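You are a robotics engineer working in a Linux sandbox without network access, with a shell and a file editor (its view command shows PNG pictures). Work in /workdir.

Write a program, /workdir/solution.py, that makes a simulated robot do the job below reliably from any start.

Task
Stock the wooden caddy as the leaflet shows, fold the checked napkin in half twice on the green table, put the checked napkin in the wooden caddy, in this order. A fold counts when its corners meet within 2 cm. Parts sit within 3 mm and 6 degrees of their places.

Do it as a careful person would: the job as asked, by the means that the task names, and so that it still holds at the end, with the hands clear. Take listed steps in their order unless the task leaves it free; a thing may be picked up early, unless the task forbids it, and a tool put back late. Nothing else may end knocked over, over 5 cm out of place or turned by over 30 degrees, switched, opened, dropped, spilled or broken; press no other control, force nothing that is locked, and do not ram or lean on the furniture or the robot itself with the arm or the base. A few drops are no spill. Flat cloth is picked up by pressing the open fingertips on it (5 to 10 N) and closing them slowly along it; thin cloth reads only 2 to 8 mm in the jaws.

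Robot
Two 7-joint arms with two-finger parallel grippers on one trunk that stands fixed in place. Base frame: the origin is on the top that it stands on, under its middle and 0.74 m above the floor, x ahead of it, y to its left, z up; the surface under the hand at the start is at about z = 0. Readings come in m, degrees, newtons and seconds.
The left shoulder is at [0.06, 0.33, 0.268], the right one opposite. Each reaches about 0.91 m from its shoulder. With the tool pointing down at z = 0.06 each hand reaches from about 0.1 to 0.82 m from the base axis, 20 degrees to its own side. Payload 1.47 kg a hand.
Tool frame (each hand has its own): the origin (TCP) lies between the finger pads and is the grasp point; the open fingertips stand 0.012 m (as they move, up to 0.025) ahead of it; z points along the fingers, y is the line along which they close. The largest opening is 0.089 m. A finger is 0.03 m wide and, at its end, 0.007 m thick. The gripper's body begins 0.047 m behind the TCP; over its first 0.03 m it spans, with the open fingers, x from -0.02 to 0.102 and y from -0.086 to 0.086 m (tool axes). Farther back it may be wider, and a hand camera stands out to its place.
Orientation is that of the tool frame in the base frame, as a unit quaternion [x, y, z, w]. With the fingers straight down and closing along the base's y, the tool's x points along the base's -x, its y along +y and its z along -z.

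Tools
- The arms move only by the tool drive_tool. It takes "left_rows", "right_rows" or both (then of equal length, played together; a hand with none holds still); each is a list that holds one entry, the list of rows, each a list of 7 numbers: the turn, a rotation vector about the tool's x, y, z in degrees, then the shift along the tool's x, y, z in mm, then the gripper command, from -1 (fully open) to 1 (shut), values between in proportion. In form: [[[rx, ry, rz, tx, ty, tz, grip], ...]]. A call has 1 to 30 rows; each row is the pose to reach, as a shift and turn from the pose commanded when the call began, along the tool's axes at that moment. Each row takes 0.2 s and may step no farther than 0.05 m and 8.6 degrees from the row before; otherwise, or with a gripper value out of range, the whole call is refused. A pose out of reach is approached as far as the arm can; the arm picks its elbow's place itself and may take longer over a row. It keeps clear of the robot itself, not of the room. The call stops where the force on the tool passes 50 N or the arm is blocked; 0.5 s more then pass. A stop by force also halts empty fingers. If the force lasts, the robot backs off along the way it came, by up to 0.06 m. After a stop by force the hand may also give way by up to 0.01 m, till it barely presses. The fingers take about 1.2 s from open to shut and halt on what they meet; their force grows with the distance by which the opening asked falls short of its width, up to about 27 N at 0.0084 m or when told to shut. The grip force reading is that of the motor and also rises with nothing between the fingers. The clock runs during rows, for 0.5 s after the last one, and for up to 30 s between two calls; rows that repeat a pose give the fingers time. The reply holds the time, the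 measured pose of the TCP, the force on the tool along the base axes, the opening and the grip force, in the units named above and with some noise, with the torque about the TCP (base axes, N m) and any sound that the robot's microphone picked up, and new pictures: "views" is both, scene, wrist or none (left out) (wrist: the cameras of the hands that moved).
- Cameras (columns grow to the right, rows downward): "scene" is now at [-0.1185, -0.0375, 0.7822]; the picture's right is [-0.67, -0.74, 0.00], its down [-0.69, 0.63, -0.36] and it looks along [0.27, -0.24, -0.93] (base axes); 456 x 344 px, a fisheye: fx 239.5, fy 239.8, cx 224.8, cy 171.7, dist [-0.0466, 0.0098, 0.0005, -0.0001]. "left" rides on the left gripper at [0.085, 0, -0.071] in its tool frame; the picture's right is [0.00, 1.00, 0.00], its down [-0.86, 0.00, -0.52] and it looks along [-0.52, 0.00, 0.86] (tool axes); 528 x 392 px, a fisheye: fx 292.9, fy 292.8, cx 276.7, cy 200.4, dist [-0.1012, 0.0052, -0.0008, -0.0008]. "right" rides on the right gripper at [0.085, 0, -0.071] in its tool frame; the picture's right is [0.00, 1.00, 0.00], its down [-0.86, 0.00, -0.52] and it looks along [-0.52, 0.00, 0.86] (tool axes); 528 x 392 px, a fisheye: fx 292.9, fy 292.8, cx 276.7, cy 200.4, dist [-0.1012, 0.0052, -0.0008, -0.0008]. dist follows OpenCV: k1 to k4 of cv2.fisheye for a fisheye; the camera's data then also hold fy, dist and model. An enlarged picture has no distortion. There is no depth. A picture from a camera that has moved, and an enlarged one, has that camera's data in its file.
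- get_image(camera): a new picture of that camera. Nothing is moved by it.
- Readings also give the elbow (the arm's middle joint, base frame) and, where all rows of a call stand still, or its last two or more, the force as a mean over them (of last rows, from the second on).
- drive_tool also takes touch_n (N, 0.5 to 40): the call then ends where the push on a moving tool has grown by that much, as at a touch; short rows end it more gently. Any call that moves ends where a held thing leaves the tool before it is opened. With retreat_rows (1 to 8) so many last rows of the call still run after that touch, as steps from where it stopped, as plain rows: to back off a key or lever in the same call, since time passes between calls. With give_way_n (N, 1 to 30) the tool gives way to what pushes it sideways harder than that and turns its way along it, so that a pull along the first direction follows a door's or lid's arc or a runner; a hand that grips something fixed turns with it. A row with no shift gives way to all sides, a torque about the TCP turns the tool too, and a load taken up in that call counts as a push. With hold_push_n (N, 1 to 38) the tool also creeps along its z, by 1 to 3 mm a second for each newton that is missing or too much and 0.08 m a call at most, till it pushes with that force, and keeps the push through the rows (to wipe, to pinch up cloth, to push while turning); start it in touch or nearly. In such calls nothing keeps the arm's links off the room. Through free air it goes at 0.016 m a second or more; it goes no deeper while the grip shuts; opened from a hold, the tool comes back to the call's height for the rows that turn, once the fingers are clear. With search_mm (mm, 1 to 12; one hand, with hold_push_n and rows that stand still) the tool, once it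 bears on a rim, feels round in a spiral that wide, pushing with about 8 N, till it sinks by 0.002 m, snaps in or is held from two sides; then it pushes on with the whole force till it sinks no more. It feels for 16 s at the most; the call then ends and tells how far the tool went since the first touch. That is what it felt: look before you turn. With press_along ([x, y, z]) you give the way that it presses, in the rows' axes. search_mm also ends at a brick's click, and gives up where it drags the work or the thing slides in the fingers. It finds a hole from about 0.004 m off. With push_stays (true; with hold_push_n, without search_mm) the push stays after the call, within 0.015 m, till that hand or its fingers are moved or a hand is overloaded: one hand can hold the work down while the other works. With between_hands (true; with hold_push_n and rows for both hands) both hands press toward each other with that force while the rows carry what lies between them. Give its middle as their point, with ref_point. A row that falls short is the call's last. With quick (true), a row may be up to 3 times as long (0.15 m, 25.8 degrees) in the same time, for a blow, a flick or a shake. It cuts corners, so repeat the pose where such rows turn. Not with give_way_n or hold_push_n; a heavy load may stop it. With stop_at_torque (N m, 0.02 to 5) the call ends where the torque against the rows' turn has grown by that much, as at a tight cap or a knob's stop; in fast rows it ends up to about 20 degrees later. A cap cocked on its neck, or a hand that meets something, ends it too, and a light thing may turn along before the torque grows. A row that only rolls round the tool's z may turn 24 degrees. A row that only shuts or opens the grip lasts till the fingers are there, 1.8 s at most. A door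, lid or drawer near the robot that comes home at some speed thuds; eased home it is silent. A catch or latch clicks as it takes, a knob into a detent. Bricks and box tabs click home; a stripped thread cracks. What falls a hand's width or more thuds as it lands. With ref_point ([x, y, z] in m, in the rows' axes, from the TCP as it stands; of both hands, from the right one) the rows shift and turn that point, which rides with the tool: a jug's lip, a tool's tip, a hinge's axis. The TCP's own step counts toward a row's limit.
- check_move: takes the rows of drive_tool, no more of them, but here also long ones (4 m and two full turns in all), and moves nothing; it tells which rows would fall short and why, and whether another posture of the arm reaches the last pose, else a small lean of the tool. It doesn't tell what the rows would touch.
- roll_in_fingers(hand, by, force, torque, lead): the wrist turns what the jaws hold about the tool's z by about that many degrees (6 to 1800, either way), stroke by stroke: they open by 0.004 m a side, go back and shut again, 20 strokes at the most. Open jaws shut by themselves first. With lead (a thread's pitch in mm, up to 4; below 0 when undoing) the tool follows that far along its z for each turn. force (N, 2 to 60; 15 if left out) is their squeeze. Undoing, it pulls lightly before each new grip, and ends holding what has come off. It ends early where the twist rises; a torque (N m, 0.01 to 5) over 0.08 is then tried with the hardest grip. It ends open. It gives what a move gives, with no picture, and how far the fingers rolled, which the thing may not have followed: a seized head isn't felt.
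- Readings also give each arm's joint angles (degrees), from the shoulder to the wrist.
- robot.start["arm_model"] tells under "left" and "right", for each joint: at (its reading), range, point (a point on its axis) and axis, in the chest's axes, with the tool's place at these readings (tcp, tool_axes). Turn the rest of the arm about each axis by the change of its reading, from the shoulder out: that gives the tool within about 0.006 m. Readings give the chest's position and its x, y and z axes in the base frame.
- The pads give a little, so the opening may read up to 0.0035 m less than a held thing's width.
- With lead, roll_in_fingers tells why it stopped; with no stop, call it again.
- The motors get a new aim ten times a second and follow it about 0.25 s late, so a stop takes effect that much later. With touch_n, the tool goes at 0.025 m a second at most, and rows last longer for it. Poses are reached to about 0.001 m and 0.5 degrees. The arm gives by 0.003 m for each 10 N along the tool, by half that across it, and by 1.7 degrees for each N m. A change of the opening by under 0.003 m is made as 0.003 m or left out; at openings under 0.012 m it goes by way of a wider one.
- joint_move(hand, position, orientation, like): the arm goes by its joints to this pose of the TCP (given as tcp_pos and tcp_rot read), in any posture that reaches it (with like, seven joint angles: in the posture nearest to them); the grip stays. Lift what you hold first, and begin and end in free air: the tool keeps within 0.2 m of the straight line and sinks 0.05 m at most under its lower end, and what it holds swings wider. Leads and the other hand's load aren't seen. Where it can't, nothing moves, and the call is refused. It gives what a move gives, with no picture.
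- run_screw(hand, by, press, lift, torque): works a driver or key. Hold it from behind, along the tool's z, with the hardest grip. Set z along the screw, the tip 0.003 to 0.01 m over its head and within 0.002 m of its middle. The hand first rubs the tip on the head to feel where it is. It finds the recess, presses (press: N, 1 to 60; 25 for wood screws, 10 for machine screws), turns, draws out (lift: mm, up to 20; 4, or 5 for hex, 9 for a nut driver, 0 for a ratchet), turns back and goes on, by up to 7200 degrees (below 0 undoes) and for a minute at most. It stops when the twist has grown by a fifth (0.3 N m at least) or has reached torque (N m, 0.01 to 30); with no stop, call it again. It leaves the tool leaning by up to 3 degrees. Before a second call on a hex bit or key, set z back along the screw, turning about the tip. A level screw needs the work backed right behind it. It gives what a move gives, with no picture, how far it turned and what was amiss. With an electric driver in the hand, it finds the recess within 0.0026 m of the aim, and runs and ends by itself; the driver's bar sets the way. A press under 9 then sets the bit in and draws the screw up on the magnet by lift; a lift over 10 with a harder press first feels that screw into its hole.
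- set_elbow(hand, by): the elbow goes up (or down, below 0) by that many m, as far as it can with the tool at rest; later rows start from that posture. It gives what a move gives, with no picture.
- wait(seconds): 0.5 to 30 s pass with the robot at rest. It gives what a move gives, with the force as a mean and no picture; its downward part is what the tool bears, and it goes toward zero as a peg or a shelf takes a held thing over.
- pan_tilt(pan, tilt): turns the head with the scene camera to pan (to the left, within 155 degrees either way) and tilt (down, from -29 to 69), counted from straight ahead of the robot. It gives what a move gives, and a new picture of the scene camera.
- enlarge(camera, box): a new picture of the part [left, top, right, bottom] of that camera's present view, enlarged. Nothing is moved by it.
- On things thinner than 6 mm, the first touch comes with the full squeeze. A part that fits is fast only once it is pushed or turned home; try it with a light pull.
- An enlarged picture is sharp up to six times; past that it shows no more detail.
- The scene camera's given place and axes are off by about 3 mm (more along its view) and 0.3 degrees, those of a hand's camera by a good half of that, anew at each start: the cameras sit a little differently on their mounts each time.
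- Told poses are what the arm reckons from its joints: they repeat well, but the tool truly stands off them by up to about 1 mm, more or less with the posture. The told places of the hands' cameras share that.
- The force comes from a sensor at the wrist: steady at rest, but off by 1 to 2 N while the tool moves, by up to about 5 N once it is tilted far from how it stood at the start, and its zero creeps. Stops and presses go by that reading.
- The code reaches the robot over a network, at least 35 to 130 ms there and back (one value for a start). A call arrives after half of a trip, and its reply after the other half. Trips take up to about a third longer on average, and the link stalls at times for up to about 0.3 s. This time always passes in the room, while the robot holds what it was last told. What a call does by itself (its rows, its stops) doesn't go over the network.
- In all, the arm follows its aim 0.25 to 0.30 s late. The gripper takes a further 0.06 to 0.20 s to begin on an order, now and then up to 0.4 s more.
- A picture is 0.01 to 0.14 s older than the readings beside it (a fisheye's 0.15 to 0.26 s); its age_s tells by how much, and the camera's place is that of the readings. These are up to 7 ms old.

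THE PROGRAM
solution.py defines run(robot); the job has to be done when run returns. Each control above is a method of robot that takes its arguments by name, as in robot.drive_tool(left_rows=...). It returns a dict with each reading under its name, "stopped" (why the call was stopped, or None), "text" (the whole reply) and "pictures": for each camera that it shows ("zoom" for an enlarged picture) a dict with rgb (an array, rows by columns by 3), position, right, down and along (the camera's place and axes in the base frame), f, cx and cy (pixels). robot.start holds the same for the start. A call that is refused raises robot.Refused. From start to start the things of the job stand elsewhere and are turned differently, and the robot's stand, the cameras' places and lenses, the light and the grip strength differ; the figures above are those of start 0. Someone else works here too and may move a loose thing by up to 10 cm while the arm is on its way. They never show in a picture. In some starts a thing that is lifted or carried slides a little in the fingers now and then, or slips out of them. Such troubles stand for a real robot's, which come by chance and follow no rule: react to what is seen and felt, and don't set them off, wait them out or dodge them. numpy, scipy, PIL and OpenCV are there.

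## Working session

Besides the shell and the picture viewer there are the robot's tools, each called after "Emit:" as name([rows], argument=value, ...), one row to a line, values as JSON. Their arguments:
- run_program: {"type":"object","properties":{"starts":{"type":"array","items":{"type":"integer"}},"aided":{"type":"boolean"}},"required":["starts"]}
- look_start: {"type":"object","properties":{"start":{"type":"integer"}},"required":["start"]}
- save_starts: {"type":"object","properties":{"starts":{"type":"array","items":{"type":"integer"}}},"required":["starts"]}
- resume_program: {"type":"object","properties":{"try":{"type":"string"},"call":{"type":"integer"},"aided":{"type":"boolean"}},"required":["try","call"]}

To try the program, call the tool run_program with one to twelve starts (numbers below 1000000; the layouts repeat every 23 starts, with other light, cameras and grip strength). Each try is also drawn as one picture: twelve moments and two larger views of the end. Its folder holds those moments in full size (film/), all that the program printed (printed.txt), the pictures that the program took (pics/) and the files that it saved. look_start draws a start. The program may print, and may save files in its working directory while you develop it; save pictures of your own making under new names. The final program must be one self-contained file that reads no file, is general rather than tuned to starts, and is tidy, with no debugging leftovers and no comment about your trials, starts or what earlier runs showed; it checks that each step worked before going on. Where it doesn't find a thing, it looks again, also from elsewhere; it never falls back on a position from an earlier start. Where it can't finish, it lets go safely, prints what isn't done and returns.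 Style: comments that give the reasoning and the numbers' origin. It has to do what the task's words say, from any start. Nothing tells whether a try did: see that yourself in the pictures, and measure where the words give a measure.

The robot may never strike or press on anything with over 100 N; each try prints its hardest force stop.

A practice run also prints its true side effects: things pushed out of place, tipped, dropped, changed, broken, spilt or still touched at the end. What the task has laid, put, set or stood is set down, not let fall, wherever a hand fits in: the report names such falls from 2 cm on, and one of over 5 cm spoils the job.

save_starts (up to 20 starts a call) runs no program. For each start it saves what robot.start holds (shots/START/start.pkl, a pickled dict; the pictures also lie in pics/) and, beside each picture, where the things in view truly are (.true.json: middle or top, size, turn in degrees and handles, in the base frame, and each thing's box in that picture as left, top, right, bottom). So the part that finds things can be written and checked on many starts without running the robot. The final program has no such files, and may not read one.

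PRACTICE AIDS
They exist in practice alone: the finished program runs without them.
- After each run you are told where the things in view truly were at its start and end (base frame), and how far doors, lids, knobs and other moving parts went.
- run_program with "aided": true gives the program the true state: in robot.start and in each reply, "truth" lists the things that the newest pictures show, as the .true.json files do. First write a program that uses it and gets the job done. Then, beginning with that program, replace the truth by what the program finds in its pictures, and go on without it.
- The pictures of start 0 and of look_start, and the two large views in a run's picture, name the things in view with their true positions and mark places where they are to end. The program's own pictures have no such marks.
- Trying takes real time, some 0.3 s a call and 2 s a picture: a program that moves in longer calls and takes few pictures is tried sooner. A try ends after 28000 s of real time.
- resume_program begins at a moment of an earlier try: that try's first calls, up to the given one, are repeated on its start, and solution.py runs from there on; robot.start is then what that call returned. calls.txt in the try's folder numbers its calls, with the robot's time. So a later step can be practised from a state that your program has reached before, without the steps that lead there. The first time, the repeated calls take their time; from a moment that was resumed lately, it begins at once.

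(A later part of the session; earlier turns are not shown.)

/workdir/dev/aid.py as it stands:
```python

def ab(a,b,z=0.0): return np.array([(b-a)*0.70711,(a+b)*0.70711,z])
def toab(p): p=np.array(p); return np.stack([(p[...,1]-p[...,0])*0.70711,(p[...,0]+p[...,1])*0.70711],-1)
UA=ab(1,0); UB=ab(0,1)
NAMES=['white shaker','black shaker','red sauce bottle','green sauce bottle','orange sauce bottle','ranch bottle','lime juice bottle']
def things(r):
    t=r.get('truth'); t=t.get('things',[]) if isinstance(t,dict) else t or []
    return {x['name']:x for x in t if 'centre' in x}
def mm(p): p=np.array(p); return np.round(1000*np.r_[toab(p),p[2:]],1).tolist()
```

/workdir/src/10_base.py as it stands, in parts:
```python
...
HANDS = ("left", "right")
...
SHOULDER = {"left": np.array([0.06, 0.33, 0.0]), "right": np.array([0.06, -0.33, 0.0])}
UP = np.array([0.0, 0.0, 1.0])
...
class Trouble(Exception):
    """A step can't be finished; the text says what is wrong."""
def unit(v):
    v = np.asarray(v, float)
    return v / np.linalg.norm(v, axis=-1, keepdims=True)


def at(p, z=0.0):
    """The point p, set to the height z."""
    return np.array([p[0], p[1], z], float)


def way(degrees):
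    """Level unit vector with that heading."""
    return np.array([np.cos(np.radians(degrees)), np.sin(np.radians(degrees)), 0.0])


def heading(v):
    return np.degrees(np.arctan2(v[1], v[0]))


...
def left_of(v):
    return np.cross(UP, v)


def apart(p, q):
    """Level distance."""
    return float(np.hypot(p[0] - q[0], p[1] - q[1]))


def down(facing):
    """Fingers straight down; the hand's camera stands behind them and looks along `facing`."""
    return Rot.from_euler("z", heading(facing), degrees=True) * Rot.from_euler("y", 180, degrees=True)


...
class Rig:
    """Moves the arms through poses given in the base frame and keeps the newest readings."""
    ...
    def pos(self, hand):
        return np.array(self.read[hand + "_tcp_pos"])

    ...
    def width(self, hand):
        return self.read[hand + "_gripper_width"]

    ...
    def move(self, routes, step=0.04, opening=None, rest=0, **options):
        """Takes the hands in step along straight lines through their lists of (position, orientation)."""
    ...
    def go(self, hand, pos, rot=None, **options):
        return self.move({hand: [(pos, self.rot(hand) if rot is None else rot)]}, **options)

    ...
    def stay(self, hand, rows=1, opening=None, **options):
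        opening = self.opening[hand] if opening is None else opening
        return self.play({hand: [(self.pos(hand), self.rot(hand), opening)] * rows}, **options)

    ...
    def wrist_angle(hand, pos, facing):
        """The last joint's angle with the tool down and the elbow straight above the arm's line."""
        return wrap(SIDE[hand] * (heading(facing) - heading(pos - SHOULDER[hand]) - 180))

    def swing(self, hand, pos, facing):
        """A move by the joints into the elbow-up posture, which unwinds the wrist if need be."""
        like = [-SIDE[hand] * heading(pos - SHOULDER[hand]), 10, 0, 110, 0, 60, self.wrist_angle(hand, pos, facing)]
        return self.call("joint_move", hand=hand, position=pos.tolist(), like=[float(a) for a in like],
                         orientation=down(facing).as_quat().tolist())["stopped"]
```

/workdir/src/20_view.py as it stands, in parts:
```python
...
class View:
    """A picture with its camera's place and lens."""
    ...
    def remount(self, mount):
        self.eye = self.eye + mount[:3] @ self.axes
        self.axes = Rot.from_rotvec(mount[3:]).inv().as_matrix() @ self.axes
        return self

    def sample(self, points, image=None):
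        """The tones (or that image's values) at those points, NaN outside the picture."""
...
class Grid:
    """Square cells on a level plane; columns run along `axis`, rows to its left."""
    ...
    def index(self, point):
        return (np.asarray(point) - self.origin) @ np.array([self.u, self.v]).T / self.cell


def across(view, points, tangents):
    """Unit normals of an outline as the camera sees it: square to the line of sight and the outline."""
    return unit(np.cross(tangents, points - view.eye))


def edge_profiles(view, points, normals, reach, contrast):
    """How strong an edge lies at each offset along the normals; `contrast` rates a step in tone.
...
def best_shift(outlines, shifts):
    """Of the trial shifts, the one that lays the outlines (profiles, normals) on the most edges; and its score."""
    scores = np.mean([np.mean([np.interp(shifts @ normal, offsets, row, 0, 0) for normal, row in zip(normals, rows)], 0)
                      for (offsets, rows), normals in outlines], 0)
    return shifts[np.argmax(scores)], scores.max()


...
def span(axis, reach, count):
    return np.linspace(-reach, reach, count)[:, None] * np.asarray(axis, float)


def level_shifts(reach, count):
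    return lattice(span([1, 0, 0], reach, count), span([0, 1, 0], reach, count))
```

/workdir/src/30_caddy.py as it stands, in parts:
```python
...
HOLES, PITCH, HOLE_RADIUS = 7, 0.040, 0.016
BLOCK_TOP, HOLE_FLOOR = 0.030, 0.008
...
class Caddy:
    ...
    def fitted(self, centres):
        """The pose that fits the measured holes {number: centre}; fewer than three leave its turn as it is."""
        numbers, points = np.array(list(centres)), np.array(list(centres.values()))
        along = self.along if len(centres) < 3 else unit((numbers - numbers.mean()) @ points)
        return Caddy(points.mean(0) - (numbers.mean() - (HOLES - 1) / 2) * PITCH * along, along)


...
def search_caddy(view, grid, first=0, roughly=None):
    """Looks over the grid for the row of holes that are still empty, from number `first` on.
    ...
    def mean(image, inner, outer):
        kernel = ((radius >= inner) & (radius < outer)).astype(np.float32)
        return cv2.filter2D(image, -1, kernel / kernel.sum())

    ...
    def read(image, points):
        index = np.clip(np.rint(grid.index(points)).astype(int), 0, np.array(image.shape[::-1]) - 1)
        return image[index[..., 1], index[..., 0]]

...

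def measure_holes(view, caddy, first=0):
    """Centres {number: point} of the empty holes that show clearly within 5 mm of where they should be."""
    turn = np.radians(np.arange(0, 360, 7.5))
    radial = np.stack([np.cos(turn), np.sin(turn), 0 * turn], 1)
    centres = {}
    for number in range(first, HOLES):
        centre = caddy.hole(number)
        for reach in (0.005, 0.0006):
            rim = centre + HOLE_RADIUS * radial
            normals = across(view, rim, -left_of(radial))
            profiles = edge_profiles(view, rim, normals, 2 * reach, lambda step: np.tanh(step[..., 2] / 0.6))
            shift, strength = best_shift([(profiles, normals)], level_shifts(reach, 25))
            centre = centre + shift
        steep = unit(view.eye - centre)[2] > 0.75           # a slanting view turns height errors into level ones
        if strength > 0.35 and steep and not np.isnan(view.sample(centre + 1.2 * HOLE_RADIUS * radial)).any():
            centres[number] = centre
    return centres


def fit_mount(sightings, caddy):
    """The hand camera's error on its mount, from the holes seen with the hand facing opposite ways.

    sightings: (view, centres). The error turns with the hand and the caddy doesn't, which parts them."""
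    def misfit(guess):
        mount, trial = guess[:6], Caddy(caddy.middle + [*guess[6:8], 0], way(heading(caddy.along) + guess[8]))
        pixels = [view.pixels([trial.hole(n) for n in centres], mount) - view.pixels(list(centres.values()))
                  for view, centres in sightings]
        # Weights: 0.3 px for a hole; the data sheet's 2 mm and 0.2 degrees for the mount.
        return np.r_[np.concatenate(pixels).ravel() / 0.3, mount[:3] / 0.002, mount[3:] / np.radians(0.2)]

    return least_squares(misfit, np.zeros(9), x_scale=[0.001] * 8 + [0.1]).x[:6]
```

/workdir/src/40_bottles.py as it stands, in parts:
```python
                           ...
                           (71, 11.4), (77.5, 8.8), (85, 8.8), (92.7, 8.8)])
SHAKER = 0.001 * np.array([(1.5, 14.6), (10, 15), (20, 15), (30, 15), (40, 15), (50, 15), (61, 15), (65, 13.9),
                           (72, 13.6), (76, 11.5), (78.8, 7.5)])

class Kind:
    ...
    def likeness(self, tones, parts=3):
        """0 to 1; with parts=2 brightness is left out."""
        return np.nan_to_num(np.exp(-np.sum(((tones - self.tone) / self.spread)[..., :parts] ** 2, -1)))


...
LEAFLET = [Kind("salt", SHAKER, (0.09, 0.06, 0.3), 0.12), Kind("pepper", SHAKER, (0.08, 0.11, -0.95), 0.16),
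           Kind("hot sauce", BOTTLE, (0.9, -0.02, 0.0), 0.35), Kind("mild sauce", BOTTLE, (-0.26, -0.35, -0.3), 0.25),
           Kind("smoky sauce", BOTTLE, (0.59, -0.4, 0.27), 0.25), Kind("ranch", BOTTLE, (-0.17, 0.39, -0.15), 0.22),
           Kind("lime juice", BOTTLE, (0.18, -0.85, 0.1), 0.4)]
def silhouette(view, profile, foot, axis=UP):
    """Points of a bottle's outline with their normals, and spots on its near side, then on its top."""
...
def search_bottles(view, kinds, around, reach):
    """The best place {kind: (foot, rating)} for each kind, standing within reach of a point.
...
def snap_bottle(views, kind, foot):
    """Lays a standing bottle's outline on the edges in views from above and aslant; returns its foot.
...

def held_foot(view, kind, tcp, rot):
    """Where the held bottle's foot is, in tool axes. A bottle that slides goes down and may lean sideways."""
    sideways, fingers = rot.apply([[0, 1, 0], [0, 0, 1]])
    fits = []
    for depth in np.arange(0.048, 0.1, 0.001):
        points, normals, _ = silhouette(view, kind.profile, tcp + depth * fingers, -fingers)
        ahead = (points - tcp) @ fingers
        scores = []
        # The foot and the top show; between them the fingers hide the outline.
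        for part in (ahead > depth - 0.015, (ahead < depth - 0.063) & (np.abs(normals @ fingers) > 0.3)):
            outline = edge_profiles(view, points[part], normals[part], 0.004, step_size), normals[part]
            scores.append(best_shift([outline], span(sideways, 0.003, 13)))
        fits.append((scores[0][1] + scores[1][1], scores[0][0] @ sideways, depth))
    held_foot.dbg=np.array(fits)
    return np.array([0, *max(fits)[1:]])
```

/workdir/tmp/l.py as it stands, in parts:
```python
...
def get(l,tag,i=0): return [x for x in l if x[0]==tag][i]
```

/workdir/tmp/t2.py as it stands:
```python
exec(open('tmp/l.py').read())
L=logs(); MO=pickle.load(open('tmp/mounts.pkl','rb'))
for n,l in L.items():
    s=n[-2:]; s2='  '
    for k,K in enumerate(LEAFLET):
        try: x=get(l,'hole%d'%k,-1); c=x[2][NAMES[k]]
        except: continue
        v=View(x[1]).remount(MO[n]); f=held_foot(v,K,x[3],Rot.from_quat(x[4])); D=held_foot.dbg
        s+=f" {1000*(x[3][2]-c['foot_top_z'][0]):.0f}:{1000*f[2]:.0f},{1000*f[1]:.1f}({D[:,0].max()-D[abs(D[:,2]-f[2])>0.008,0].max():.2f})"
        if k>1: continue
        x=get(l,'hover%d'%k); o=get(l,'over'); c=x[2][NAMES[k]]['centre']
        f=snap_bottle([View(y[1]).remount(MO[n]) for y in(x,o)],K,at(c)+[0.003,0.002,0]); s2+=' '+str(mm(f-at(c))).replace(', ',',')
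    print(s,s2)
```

View /workdir/tmp/a.png

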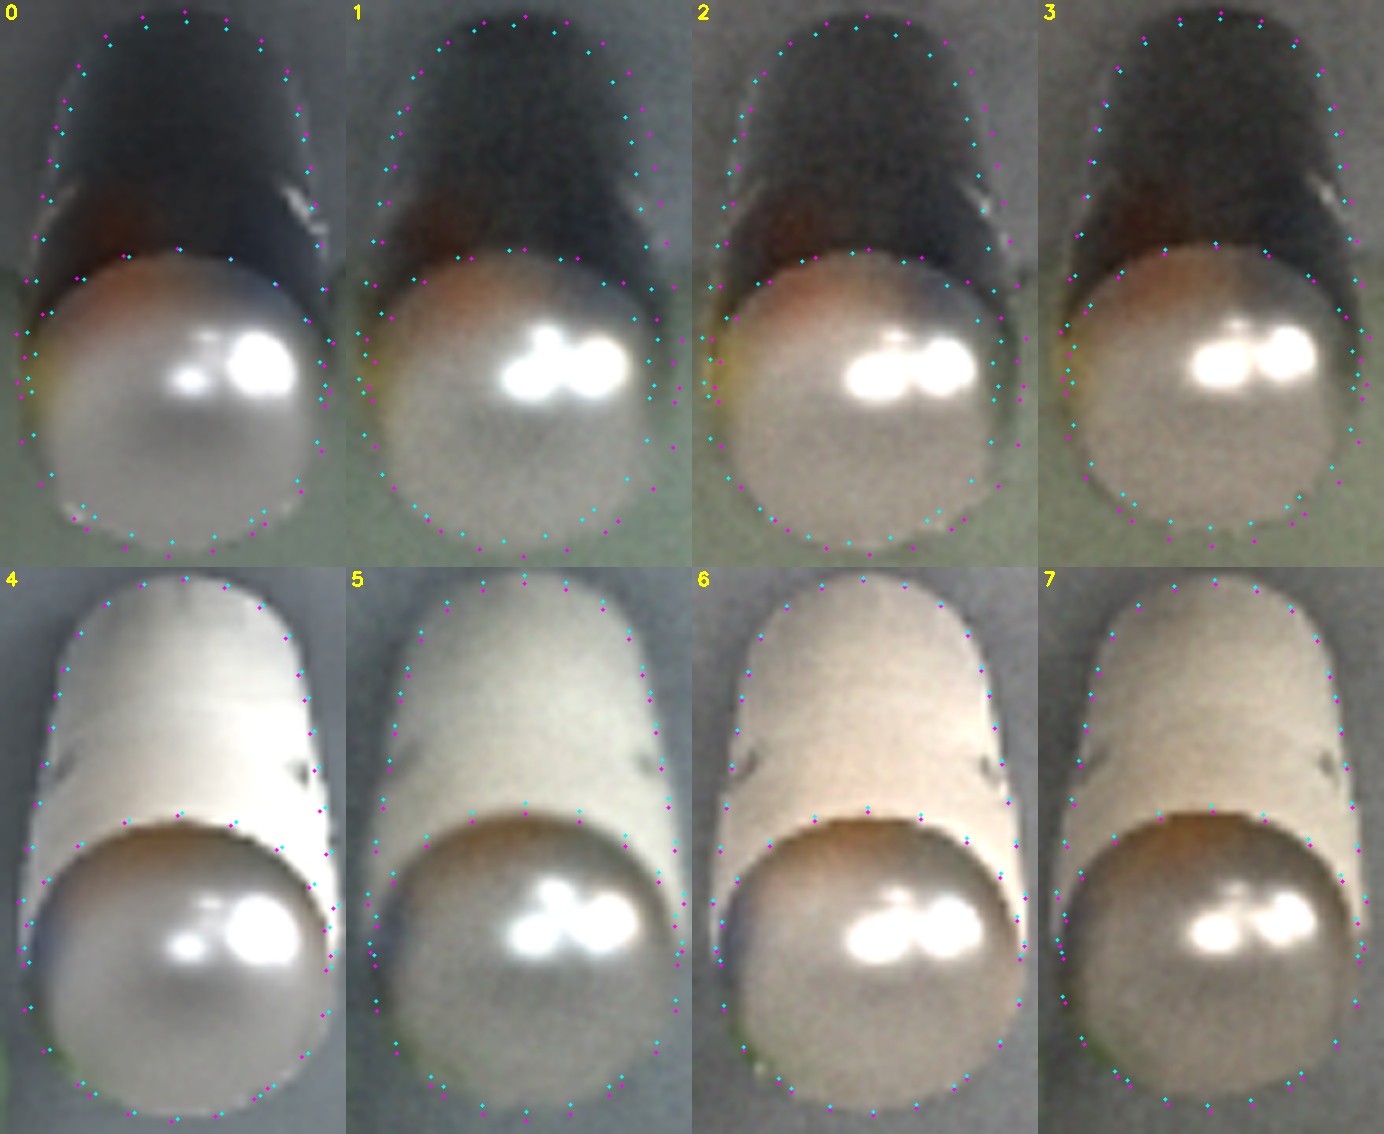

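```bash
cd /workdir && python3 - <<'EOF'
s=open('src/40_bottles.py').read()
s=s.replace('(61, 15), (65, 13.9),\n                           (72, 13.6), (76, 11.5), (78.8, 7.5)','(61, 15), (65, 13.7),\n                           (71, 13.5), (75, 11.4), (78, 7.5)')
i=s.index('def held_foot')
s=s[:i]+'''def held_foot(view, kind, tcp, rot):
    """Where the held bottle's foot is, in tool axes. A bottle that slides goes down and may lean sideways."""
    sideways, fingers = rot.apply([[0, 1, 0], [0, 0, 1]])
    fits = []
    for depth in np.arange(0.048, 0.1, 0.001):
        points, normals, _ = silhouette(view, kind.profile, tcp + depth * fingers, -fingers)
        level = depth - (points - tcp) @ fingers
        # The foot and the top show; between them the fingers hide the outline.
        foot, top = level < 0.015, (level > 0.063) & (np.abs(normals @ fingers) > 0.3)
        (shift, foot_score), (_, top_score) = (
            best_shift([(edge_profiles(view, points[part], normals[part], 0.004, step_size), normals[part])],
                       span(sideways, 0.003, 13)) for part in (foot, top))
        colour = kind.likeness(view.sample(points[foot] + shift - 0.004 * normals[foot])).mean()
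        fits.append((foot_score * np.sqrt(colour) + top_score, shift @ sideways, depth))
    held_foot.dbg=np.array(fits)
    return np.array([0, *max(fits)[1:]])
'''
open('src/40_bottles.py','w').write(s)
s=open('src/30_caddy.py').read()
i=s.index('def measure_holes'); j=s.index('def fit_mount')
s=s[:i]+'''def measure_holes(view, caddy, first=0):
    """Centres {number: point} of the empty holes that show clearly within 15 mm of where they should be."""
    radial = np.array([way(angle) for angle in np.arange(0, 360, 7.5)])

    def snap(centres, reach):
        outlines = []
        for centre in centres:
            rim = centre + HOLE_RADIUS * radial
            normals = across(view, rim, -left_of(radial))
            outlines.append((edge_profiles(view, rim, normals, 1.5 * reach, lambda step: np.tanh(step[..., 2] / 0.6)),
                             normals))
        return best_shift(outlines, level_shifts(reach, 31))

    # Only steep views count: a slanting one turns an error in height into a level one.
    steep = [n for n in range(first, HOLES) if unit(view.eye - caddy.hole(n))[2] > 0.75]
    common = snap([caddy.hole(n) for n in steep], 0.015)[0] if steep else 0
    centres = {}
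    for number in steep:
        centre = caddy.hole(number) + common
        shift, strength = snap([centre], 0.003)
        if strength > 0.35 and not np.isnan(view.sample(centre + shift + 1.2 * HOLE_RADIUS * radial)).any():
            centres[number] = centre + shift
    return centres


'''+s[j:]
open('src/30_caddy.py','w').write(s)
EOF
python3 tmp/t2.py | cut -c1-130
cat > src/50_stock.py <<'EOF'


class Workplace:
    """What the steps share: the arms, the cameras and where the caddy was last seen."""

    # Out of the head camera's way and over free table, clear of the leaflet's height (0.265 m) on the right.
    PARK = {"left": np.array([0.36, 0.30, 0.24]), "right": np.array([0.42, -0.36, 0.34])}
    HEAD_POSES = [(0, 69), (-50, 60), (50, 60), (-100, 60), (100, 60)]      # the first covers both arms' reach

    def __init__(self, robot):
        self.rig = Rig(robot)
        self.mount = {hand: np.zeros(6) for hand in HANDS}
        self.caddy = None

    def look(self, hand):
        return View(self.rig.call("get_image", camera=hand)["pictures"][hand]).remount(self.mount[hand])

    def look_with_head(self, pan, tilt):
        self.rig.call("pan_tilt", pan=pan, tilt=tilt)
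        self.rig.call("wait", seconds=0.5)                  # pictures lag, and the head has to be at rest
        return View(self.rig.call("get_image", camera="scene")["pictures"]["scene"])

    def unfold_arms(self):
        """From any posture into the elbow-up one. A joint move may sag by 5 cm, so it starts high."""
        self.rig.move({hand: [(at(self.rig.pos(hand), 0.38), self.rig.rot(hand))] for hand in HANDS})
        for hand in HANDS:
            self.rig.swing(hand, at(self.PARK[hand], 0.38), way(180))

    def find_caddy(self, first=0):
        """Finds the caddy by its empty holes, to about a centimetre."""
        roughly = self.caddy and self.caddy.along
        reach = Grid([0.35, 0, BLOCK_TOP], (0.55, 0.8), 0.002)
        views = chain(map(self.look, HANDS[::-1] if self.caddy else ()),
                      (self.look_with_head(*pose) for pose in self.HEAD_POSES), map(self.look, HANDS))
        for view in views:
            caddy = search_caddy(view, reach, first, roughly)
            if caddy:
                self.caddy = caddy
                return
        raise Trouble("I can't find the caddy's holes")


class Stocker:
    """Puts the seven things in their holes with the hand on the caddy's side."""

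    GRIP = 0.056           # TCP above the foot: the gripper's body then clears the 0.101 m tall neighbours
    HOVER = 0.16           # open fingertips pass over the bottles
    CARRY = 0.205          # a held bottle passes over them even after sliding by 4 cm
    SURVEY = 0.28

    def __init__(self, place):
        self.place, self.rig = place, place.rig
        self.hand = "right" if place.caddy.middle[1] < 0 else "left"
        self.standing = {}                                  # kind: foot, of those not yet stocked

    @property
    def facing(self):
        """The camera then stands over the empty holes, and the fingers close across the row."""
        return -self.place.caddy.along

    def view_from(self, pos, facing=None, **options):
        self.rig.go(self.hand, pos, down(self.facing if facing is None else facing), rest=2, **options)
        return self.place.look(self.hand)

    def calibrate(self):
        """The holes leave 1 mm of play, less than the hand camera's error; so that is measured first."""
        place = self.place
        for _ in range(3):
            spot, sightings = at(place.caddy.middle, 0.22), []
            for facing in (-self.facing, self.facing):
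                self.rig.swing(self.hand, at(spot, 0.28), facing)
                view = self.view_from(spot, facing)
                sightings.append((view, measure_holes(view, place.caddy)))
            if all(len(centres) >= 3 for _, centres in sightings):
                place.mount[self.hand] = fit_mount(sightings, place.caddy)
                place.caddy = place.caddy.fitted({**sightings[0][1], **sightings[1][1]})
                return
            self.rig.go(self.hand, place.PARK[self.hand])
            place.find_caddy()
        raise Trouble("I can't see the caddy's holes from close by")

    def survey(self, kind, attempt):
        """Looks from above for all that is still to stock, around the caddy until `kind` shows."""
        caddy = self.place.caddy
        todo = LEAFLET[LEAFLET.index(kind):]
        spots = [caddy.tray + far * caddy.along + side * caddy.front
                 for far in (-0.2, -0.1, 0.05, 0.2) for side in (-0.04, 0.08)]
        for spot in np.roll(spots, -attempt, 0):
            if 0.25 < apart(spot, SHOULDER[self.hand]) < 0.7:
                self.rig.go(self.hand, at(self.rig.pos(self.hand), self.SURVEY))
                found = search_bottles(self.view_from(at(spot, self.SURVEY)), todo, spot, 0.24)
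                self.standing = {each: foot for each, (foot, rating) in found.items() if rating > 0.25}
                if kind in self.standing:
                    return

    def grip_facing(self, kind):
        """A turn of the hand at which the open fingers, 5 cm to each side with their links, have room."""
        foot = self.standing[kind]
        others = np.array([at(p - foot) for each, p in self.standing.items() if each is not kind] + [[1, 1, 0]])

        def room(facing):
            return np.hypot(others @ facing, np.maximum(np.abs(others @ left_of(facing)) - 0.045, 0)).min()

        facings = [way(heading(self.facing) + turn) for turn in (0, 20, -20, 40, -40, 60, -60, 80, -80, 100, -100)]
        return max((f for f in facings if abs(self.rig.wrist_angle(self.hand, foot, f)) < 165),
                   key=lambda facing: min(room(facing), 0.03))

    def locate(self, kind):
        """Ends with the open hand over the thing, just seen there; returns its foot."""
        for attempt in range(8):
            if kind not in self.standing:
                self.survey(kind, attempt)
                if kind not in self.standing:
                    break
            guess, facing = self.standing[kind], self.grip_facing(kind)
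            over = at(guess, self.HOVER)
            views = [self.view_from(over + ahead * facing, facing, opening=0.055) for ahead in (0.06, 0)]
            foot, rating = search_bottles(views[1], [kind], guess, 0.04)[kind]
            if rating < 0.28:
                del self.standing[kind]
                continue
            self.standing[kind] = foot = snap_bottle(views, kind, foot)
            if apart(foot, guess) < 0.012:                  # else it has been moved, maybe between the views
                return foot
        raise Trouble(f"I can't find the {kind.name} standing anywhere")

    def holds(self):
        """Body or, after a slide, shoulder."""
        return 0.014 < self.rig.width(self.hand) < 0.034

    def pick(self, kind):
        rig, hand = self.rig, self.hand
        foot = self.locate(kind)
        rig.go(hand, at(foot, self.HOVER - 0.02))
        rig.go(hand, foot + self.GRIP * UP, touch_n=6)
        if rig.pos(hand)[2] < foot[2] + self.GRIP + 0.004:  # nothing was in the fingers' way
            rig.stay(hand, opening=0)
            if self.holds() and not rig.go(hand, at(foot, self.CARRY)) and self.holds():
                return True
        self.withdraw()
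        return False

    def withdraw(self):
        self.rig.stay(self.hand, opening=0.048)
        self.rig.go(self.hand, at(self.rig.pos(self.hand), max(self.HOVER, self.rig.pos(self.hand)[2])))

    def insert(self, kind, number):
        """Sets the held thing down on the floor of its hole; False if it left the hand on the way."""
        place, rig, hand = self.place, self.rig, self.hand
        for _ in range(6):
            rig.go(hand, at(rig.pos(hand), self.CARRY))
            view = self.view_from(at(place.caddy.hole(number), self.CARRY))
            if not self.holds():
                return False
            centres = measure_holes(view, place.caddy, number)
            if number not in centres:
                rig.go(hand, at(place.caddy.middle, self.SURVEY), rest=2)
                place.find_caddy(number)
                continue
            place.caddy = place.caddy.fitted(centres)
            foot = held_foot(view, kind, rig.pos(hand), rig.rot(hand))
            rot = down(self.facing)
            seat = at(place.caddy.hole(number), HOLE_FLOOR) - rot.apply(foot)
            # The second, short move takes out what the first leaves over.
            rig.go(hand, at(seat, 0.14), rot)
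            rig.go(hand, at(seat, 0.135), rot)
            rig.go(hand, seat - 0.007 * UP, rot, touch_n=5)
            halfway = seat[2] + (BLOCK_TOP - HOLE_FLOOR) / 2
            if self.holds() and rig.pos(hand)[2] > halfway:             # it stands on the rim
                rig.stay(hand, 3, hold_push_n=5, search_mm=4)
            if self.holds() and rig.pos(hand)[2] < halfway:
                return True
        raise Trouble(f"the {kind.name} won't go into its hole")

    def stands_in_hole(self, kind, number):
        hole = self.place.caddy.hole(number)
        foot, rating = search_bottles(self.view_from(at(hole, self.HOVER)), [kind], hole, 0.03)[kind]
        self.dbg = foot - hole, rating
        return rating > 0.2 and apart(foot, hole) < 0.009   # one left on the rim would seem 12 mm off

    def stock(self, kind, number):
        for _ in range(6):
            if self.pick(kind):
                seated = self.insert(kind, number)
                self.withdraw()
                del self.standing[kind]
                if seated and self.stands_in_hole(kind, number):
                    return
        raise Trouble(f"I can't get the {kind.name} into its hole")
EOF
sed -i '1s/^/from itertools import chain\n\n/' src/10_base.py
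cat > dev/e3.py <<'EOF'
import pickle
LOG=[]; TR={}
_call=Rig.call
def call(s,tool,**kw):
    r=_call(s,tool,**kw); TR.update(things(r))
    for c,p in (r.get('pictures') or {}).items(): LOG.append((c,p,things(r),s.pos('right'),s.rot('right').as_quat()))
    if 'search_mm' in kw: print('  search',[l for l in r['text'].split('\n') if 'went since' in l][0][-27:] if 'went since' in r['text'] else r['stopped'])
    elif r.get('stopped') and 'touch_n' not in kw: print('  stop',r['stopped'][:70])
    return r
Rig.call=call
def run(robot):
    w=Workplace(robot); w.unfold_arms(); w.find_caddy(); s=Stocker(w); s.calibrate()
    out=[]
    _loc=s.locate
    def loc(kind):
        f=_loc(kind); t=TR.get(NAMES[LEAFLET.index(kind)])
        if t and (apart(f,t['centre'])>0.003 or abs(f[2]-t['foot_top_z'][0])>0.003): print('  LOC',kind.name,mm(f-at(t['centre'],t['foot_top_z'][0])))
        return f
    s.locate=loc
    try:
        for k,K in enumerate(LEAFLET):
            s.stock(K,k); out.append(f'{1000*np.hypot(*s.dbg[0][:2]):.0f}/{s.dbg[1]:.2f}')
    except Trouble as e: print('TROUBLE',e)
    print(*out)
    pickle.dump(LOG,open('log.pkl','wb'))
EOF
cat src/*.py dev/aid.py dev/e3.py > solution.py
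```

```text
29 58:59,-0.5(0.07) 59:58,-0.5(0.03) 58:58,-0.5(0.31) 58:58,-1.0(0.12) 59:58,-2.0(0.15) 59:58,-0.5(0.32) 59:58,-1.5(0.16)    [0.6,
30 58:56,1.0(0.32) 58:56,1.5(0.20) 57:57,1.5(0.12) 58:58,1.5(0.08) 58:64,-1.0(0.08) 58:61,1.5(0.29) 59:58,2.0(0.00)    [0.3,0.4,8.
31 57:56,-1.0(0.30) 75:73,-1.5(0.31) 170:71,3.0(0.03) 58:58,-1.0(0.18) 58:58,-0.5(0.44) 58:58,-1.0(0.14)    [-1.1,-0.6,8.0] [-5.6,
32 59:57,1.5(0.20) 59:56,0.0(0.08) 58:57,0.0(0.27) 59:58,0.0(0.25) 59:57,0.5(0.17) 58:57,0.5(0.48) 59:57,0.0(0.27)    [-1.9,0.9,8.
33 58:56,-0.5(0.33) 58:56,-1.0(0.16) 58:59,-1.0(0.30) 58:58,-1.0(0.20) 59:58,-1.0(0.23) 57:59,-0.5(0.53) 57:57,-1.0(0.31)    [-1.2
34 57:56,0.5(0.28) 59:57,0.0(0.10) 58:56,-0.5(0.28) 59:59,-0.5(0.28) 58:59,0.0(0.32) 59:59,0.0(0.44) 58:56,-0.5(0.26)    [-0.8,-0.
35 57:56,-0.5(0.04) 58:64,-1.0(0.07) 83:84,-1.5(0.28) 58:59,-1.0(0.10) 58:59,-1.0(0.11) 58:65,-1.0(0.31) 58:58,-1.0(0.23)    [1.1,
36 57:56,1.0(0.29) 86:84,-0.5(0.38) 57:56,0.0(0.21) 59:58,0.0(0.09) 58:58,1.0(0.37) 58:57,0.5(0.20)    [-1.5,0.8,8.0] [-1.8,-0.1,8
37 58:56,-0.5(0.37) 58:58,-0.5(0.07) 59:64,-0.5(0.32) 59:58,-0.5(0.02) 59:65,-2.0(0.13) 59:59,-0.5(0.22) 59:58,-0.5(0.01)    [0.3,
38 58:56,2.5(0.26) 59:57,1.0(0.08) 58:58,1.0(0.07) 58:58,1.5(0.18) 82:82,3.0(0.27) 79:78,0.0(0.58) 58:58,1.5(0.26)    [-1.1,2.5,8.
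39 59:58,2.0(0.16) 59:57,1.5(0.12) 58:60,0.5(0.35) 58:59,1.5(0.25) 58:60,1.0(0.15) 58:64,1.5(0.21) 59:60,1.0(0.42)    [-0.3,1.3,8.
40 58:57,1.0(0.11) 58:57,0.5(0.04) 59:58,0.0(0.03) 58:59,1.0(0.18) 58:64,0.5(0.27) 59:58,1.5(0.19) 59:58,0.0(0.05)    [-0.3,1.1,8.
41 60:60,0.5(0.11) 59:58,0.0(0.16) 58:60,-0.5(0.13) 59:59,-0.5(0.07) 59:67,0.0(0.02) 59:60,-0.5(0.32) 58:60,0.5(0.34)    [0.7,-0.2
42 57:55,0.5(0.24) 58:56,0.0(0.16) 58:57,0.5(0.30) 58:57,-0.5(0.30) 58:57,0.5(0.19) 58:57,0.0(0.48) 58:56,0.0(0.34)    [-2.0,0.1,8
```

Emit:
run_program(starts=[31,36,38,40], aided=true)

```text
start 31: the program ran to its end; ended at 128 s after 84 calls; force stops 0; side effects: none; picture: runs/026_start31/film.png
truly, at the start (base frame, m): white shaker middle [0.717, -0.297, 0.048], turned 135.0 degrees; black shaker middle [0.674, -0.419, 0.048], turned 135.0 degrees; red sauce bottle middle [0.552, -0.462, 0.055], turned 135.0 degrees; green sauce bottle middle [0.729, -0.364, 0.055], turned 135.0 degrees; orange sauce bottle middle [0.607, -0.407, 0.055], turned 135.0 degrees; ranch bottle middle [0.662, -0.352, 0.055], turned 135.0 degrees; lime juice bottle middle [0.619, -0.474, 0.055], turned 135.0 degrees; checked napkin middle [0.194, 0.027, 0.014], its own corners [[0.247, 0.031, 0.001], [0.231, -0.055, 0.004], [0.12, -0.092, 0.001], [0.168, 0.155, 0.001]], 35% lying open; green table top [0.214, -0.26, 0.0], turned 135.0 degrees; wooden caddy top [0.508, -0.227, 0.006], turned 135.0 degrees; table caddy leaflet middle [0.309, -0.598, 0.133], turned 115.0 degrees; wooden caddy middle [0.486, -0.249, 0.015], turned 135.0 degrees
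truly, at the end (base frame, m): white shaker middle [0.479, -0.425, 0.048], turned 135.0 degrees; black shaker middle [0.452, -0.397, 0.048], turned 135.0 degrees; red sauce bottle middle [0.552, -0.462, 0.055], turned 135.0 degrees; green sauce bottle middle [0.729, -0.364, 0.055], turned 135.0 degrees; orange sauce bottle middle [0.607, -0.407, 0.055], turned 135.0 degrees; ranch bottle middle [0.662, -0.352, 0.055], turned 135.0 degrees; lime juice bottle middle [0.619, -0.474, 0.055], turned 135.0 degrees; checked napkin middle [0.194, 0.027, 0.014], its own corners [[0.247, 0.031, 0.001], [0.231, -0.055, 0.004], [0.12, -0.092, 0.001], [0.168, 0.155, 0.001]], 35% lying open; green table top [0.214, -0.26, 0.0], turned 135.0 degrees; wooden caddy top [0.508, -0.227, 0.006], turned 135.0 degrees; wooden caddy middle [0.486, -0.249, 0.015], turned 135.0 degrees; soup bowl middle [0.368, 0.679, 0.194], turned -135.0 degrees
  LOC pepper [-4.8, -2.3, -8.0]
  search  [0.0035, -0.0015, -0.0218]
TROUBLE I can't find the pepper standing anywhere
2/0.23

start 36: the program ran to its end; ended at 109 s after 76 calls; force stops 0; side effects: none; picture: runs/026_start36/film.png
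truly, at the start (base frame, m): white shaker middle [0.717, -0.297, 0.048], turned 135.0 degrees; black shaker middle [0.674, -0.419, 0.048], turned 135.0 degrees; red sauce bottle middle [0.552, -0.462, 0.055], turned 135.0 degrees; green sauce bottle middle [0.729, -0.364, 0.055], turned 135.0 degrees; orange sauce bottle middle [0.607, -0.407, 0.055], turned 135.0 degrees; ranch bottle middle [0.662, -0.352, 0.055], turned 135.0 degrees; lime juice bottle middle [0.619, -0.474, 0.055], turned 135.0 degrees; checked napkin middle [0.194, 0.027, 0.014], its own corners [[0.247, 0.031, 0.001], [0.231, -0.055, 0.004], [0.12, -0.092, 0.001], [0.168, 0.155, 0.001]], 35% lying open; green table top [0.214, -0.26, 0.0], turned 135.0 degrees; wooden caddy top [0.508, -0.227, 0.006], turned 135.0 degrees; table caddy leaflet middle [0.33, -0.631, 0.133], turned 139.0 degrees; wooden caddy middle [0.486, -0.249, 0.015], turned 135.0 degrees; bottle board middle [0.654, -0.399, 0.004], turned 135.0 degrees
truly, at the end (base frame, m): white shaker middle [0.48, -0.426, 0.048], turned 140.0 degrees; black shaker middle [0.451, -0.397, 0.048], turned 135.0 degrees; red sauce bottle middle [0.552, -0.462, 0.055], turned 135.0 degrees; green sauce bottle middle [0.729, -0.364, 0.055], turned 135.0 degrees; orange sauce bottle middle [0.607, -0.407, 0.055], turned 135.0 degrees; ranch bottle middle [0.662, -0.352, 0.055], turned 135.0 degrees; lime juice bottle middle [0.619, -0.474, 0.055], turned 135.0 degrees; checked napkin middle [0.194, 0.027, 0.014], its own corners [[0.247, 0.031, 0.001], [0.231, -0.055, 0.004], [0.12, -0.092, 0.001], [0.168, 0.155, 0.001]], 35% lying open; green table top [0.214, -0.26, 0.0], turned 135.0 degrees; wooden caddy top [0.508, -0.227, 0.006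], turned 135.0 degrees; wooden caddy middle [0.486, -0.249, 0.015], turned 135.0 degrees; soup bowl middle [0.368, 0.679, 0.194], turned -135.0 degrees
  LOC pepper [-5.0, -1.0, -8.0]
  search  [0.0024, -0.0032, -0.0213]
TROUBLE I can't find the pepper standing anywhere
3/0.32

start 38: the program ran to its end; ended at 111 s after 76 calls; force stops 0; side effects: none; picture: runs/026_start38/film.png
truly, at the start (base frame, m): white shaker middle [0.717, -0.297, 0.048], turned 135.0 degrees; black shaker middle [0.674, -0.419, 0.048], turned 135.0 degrees; red sauce bottle middle [0.552, -0.462, 0.055], turned 135.0 degrees; green sauce bottle middle [0.729, -0.364, 0.055], turned 135.0 degrees; orange sauce bottle middle [0.607, -0.407, 0.055], turned 135.0 degrees; ranch bottle middle [0.662, -0.352, 0.055], turned 135.0 degrees; lime juice bottle middle [0.619, -0.474, 0.055], turned 135.0 degrees; checked napkin middle [0.194, 0.027, 0.014], its own corners [[0.247, 0.031, 0.001], [0.231, -0.055, 0.004], [0.12, -0.092, 0.001], [0.168, 0.155, 0.001]], 35% lying open; green table top [0.214, -0.26, 0.0], turned 135.0 degrees; wooden caddy top [0.508, -0.227, 0.006], turned 135.0 degrees; table caddy leaflet middle [0.321, -0.571, 0.133], turned 128.0 degrees; wooden caddy middle [0.486, -0.249, 0.015], turned 135.0 degrees
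truly, at the end (base frame, m): white shaker middle [0.478, -0.425, 0.048], turned 135.0 degrees; black shaker middle [0.452, -0.397, 0.048], turned 135.0 degrees; red sauce bottle middle [0.552, -0.462, 0.055], turned 135.0 degrees; green sauce bottle middle [0.729, -0.364, 0.055], turned 135.0 degrees; orange sauce bottle middle [0.607, -0.407, 0.055], turned 135.0 degrees; ranch bottle middle [0.662, -0.352, 0.055], turned 135.0 degrees; lime juice bottle middle [0.619, -0.474, 0.055], turned 135.0 degrees; checked napkin middle [0.194, 0.027, 0.014], its own corners [[0.247, 0.031, 0.001], [0.231, -0.055, 0.004], [0.12, -0.092, 0.001], [0.168, 0.155, 0.001]], 35% lying open; green table top [0.214, -0.26, 0.0], turned 135.0 degrees; wooden caddy top [0.508, -0.227, 0.006], turned 135.0 degrees; wooden caddy middle [0.486, -0.249, 0.015], turned 135.0 degrees; soup bowl middle [0.368, 0.679, 0.194], turned -135.0 degrees
  LOC pepper [-5.2, 2.1, -8.0]
  search  [0.0026, -0.0031, -0.0213]
TROUBLE I can't find the pepper standing anywhere
2/0.20

start 40: the program ran to its end; ended at 117 s after 76 calls; force stops 0; side effects: none; picture: runs/026_start40/film.png
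truly, at the start (base frame, m): white shaker middle [0.717, -0.297, 0.048], turned 135.0 degrees; black shaker middle [0.674, -0.419, 0.048], turned 135.0 degrees; red sauce bottle middle [0.552, -0.462, 0.055], turned 135.0 degrees; green sauce bottle middle [0.729, -0.364, 0.055], turned 135.0 degrees; orange sauce bottle middle [0.607, -0.407, 0.055], turned 135.0 degrees; ranch bottle middle [0.662, -0.352, 0.055], turned 135.0 degrees; lime juice bottle middle [0.619, -0.474, 0.055], turned 135.0 degrees; checked napkin middle [0.194, 0.027, 0.014], its own corners [[0.247, 0.031, 0.001], [0.231, -0.055, 0.004], [0.12, -0.092, 0.001], [0.168, 0.155, 0.001]], 35% lying open; green table top [0.214, -0.26, 0.0], turned 135.0 degrees; wooden caddy top [0.508, -0.227, 0.006], turned 135.0 degrees; table caddy leaflet middle [0.272, -0.558, 0.133], turned 147.0 degrees; wooden caddy middle [0.486, -0.249, 0.015], turned 135.0 degrees
truly, at the end (base frame, m): white shaker middle [0.479, -0.426, 0.048], turned 135.0 degrees; black shaker middle [0.451, -0.397, 0.048], turned 135.0 degrees; red sauce bottle middle [0.552, -0.462, 0.055], turned 135.0 degrees; green sauce bottle middle [0.729, -0.364, 0.055], turned 135.0 degrees; orange sauce bottle middle [0.607, -0.407, 0.055], turned 135.0 degrees; ranch bottle middle [0.662, -0.352, 0.055], turned 135.0 degrees; lime juice bottle middle [0.619, -0.474, 0.055], turned 135.0 degrees; checked napkin middle [0.194, 0.027, 0.014], its own corners [[0.247, 0.031, 0.001], [0.231, -0.055, 0.004], [0.12, -0.092, 0.001], [0.168, 0.155, 0.001]], 35% lying open; green table top [0.214, -0.26, 0.0], turned 135.0 degrees; wooden caddy top [0.508, -0.227, 0.006], turned 135.0 degrees; wooden caddy middle [0.486, -0.249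, 0.015], turned 135.0 degrees; soup bowl middle [0.368, 0.679, 0.194], turned -135.0 degrees
  LOC pepper [-5.3, -1.4, -8.0]
  search  [0.0033, -0.0024, -0.0217]
TROUBLE I can't find the pepper standing anywhere
3/0.25
```

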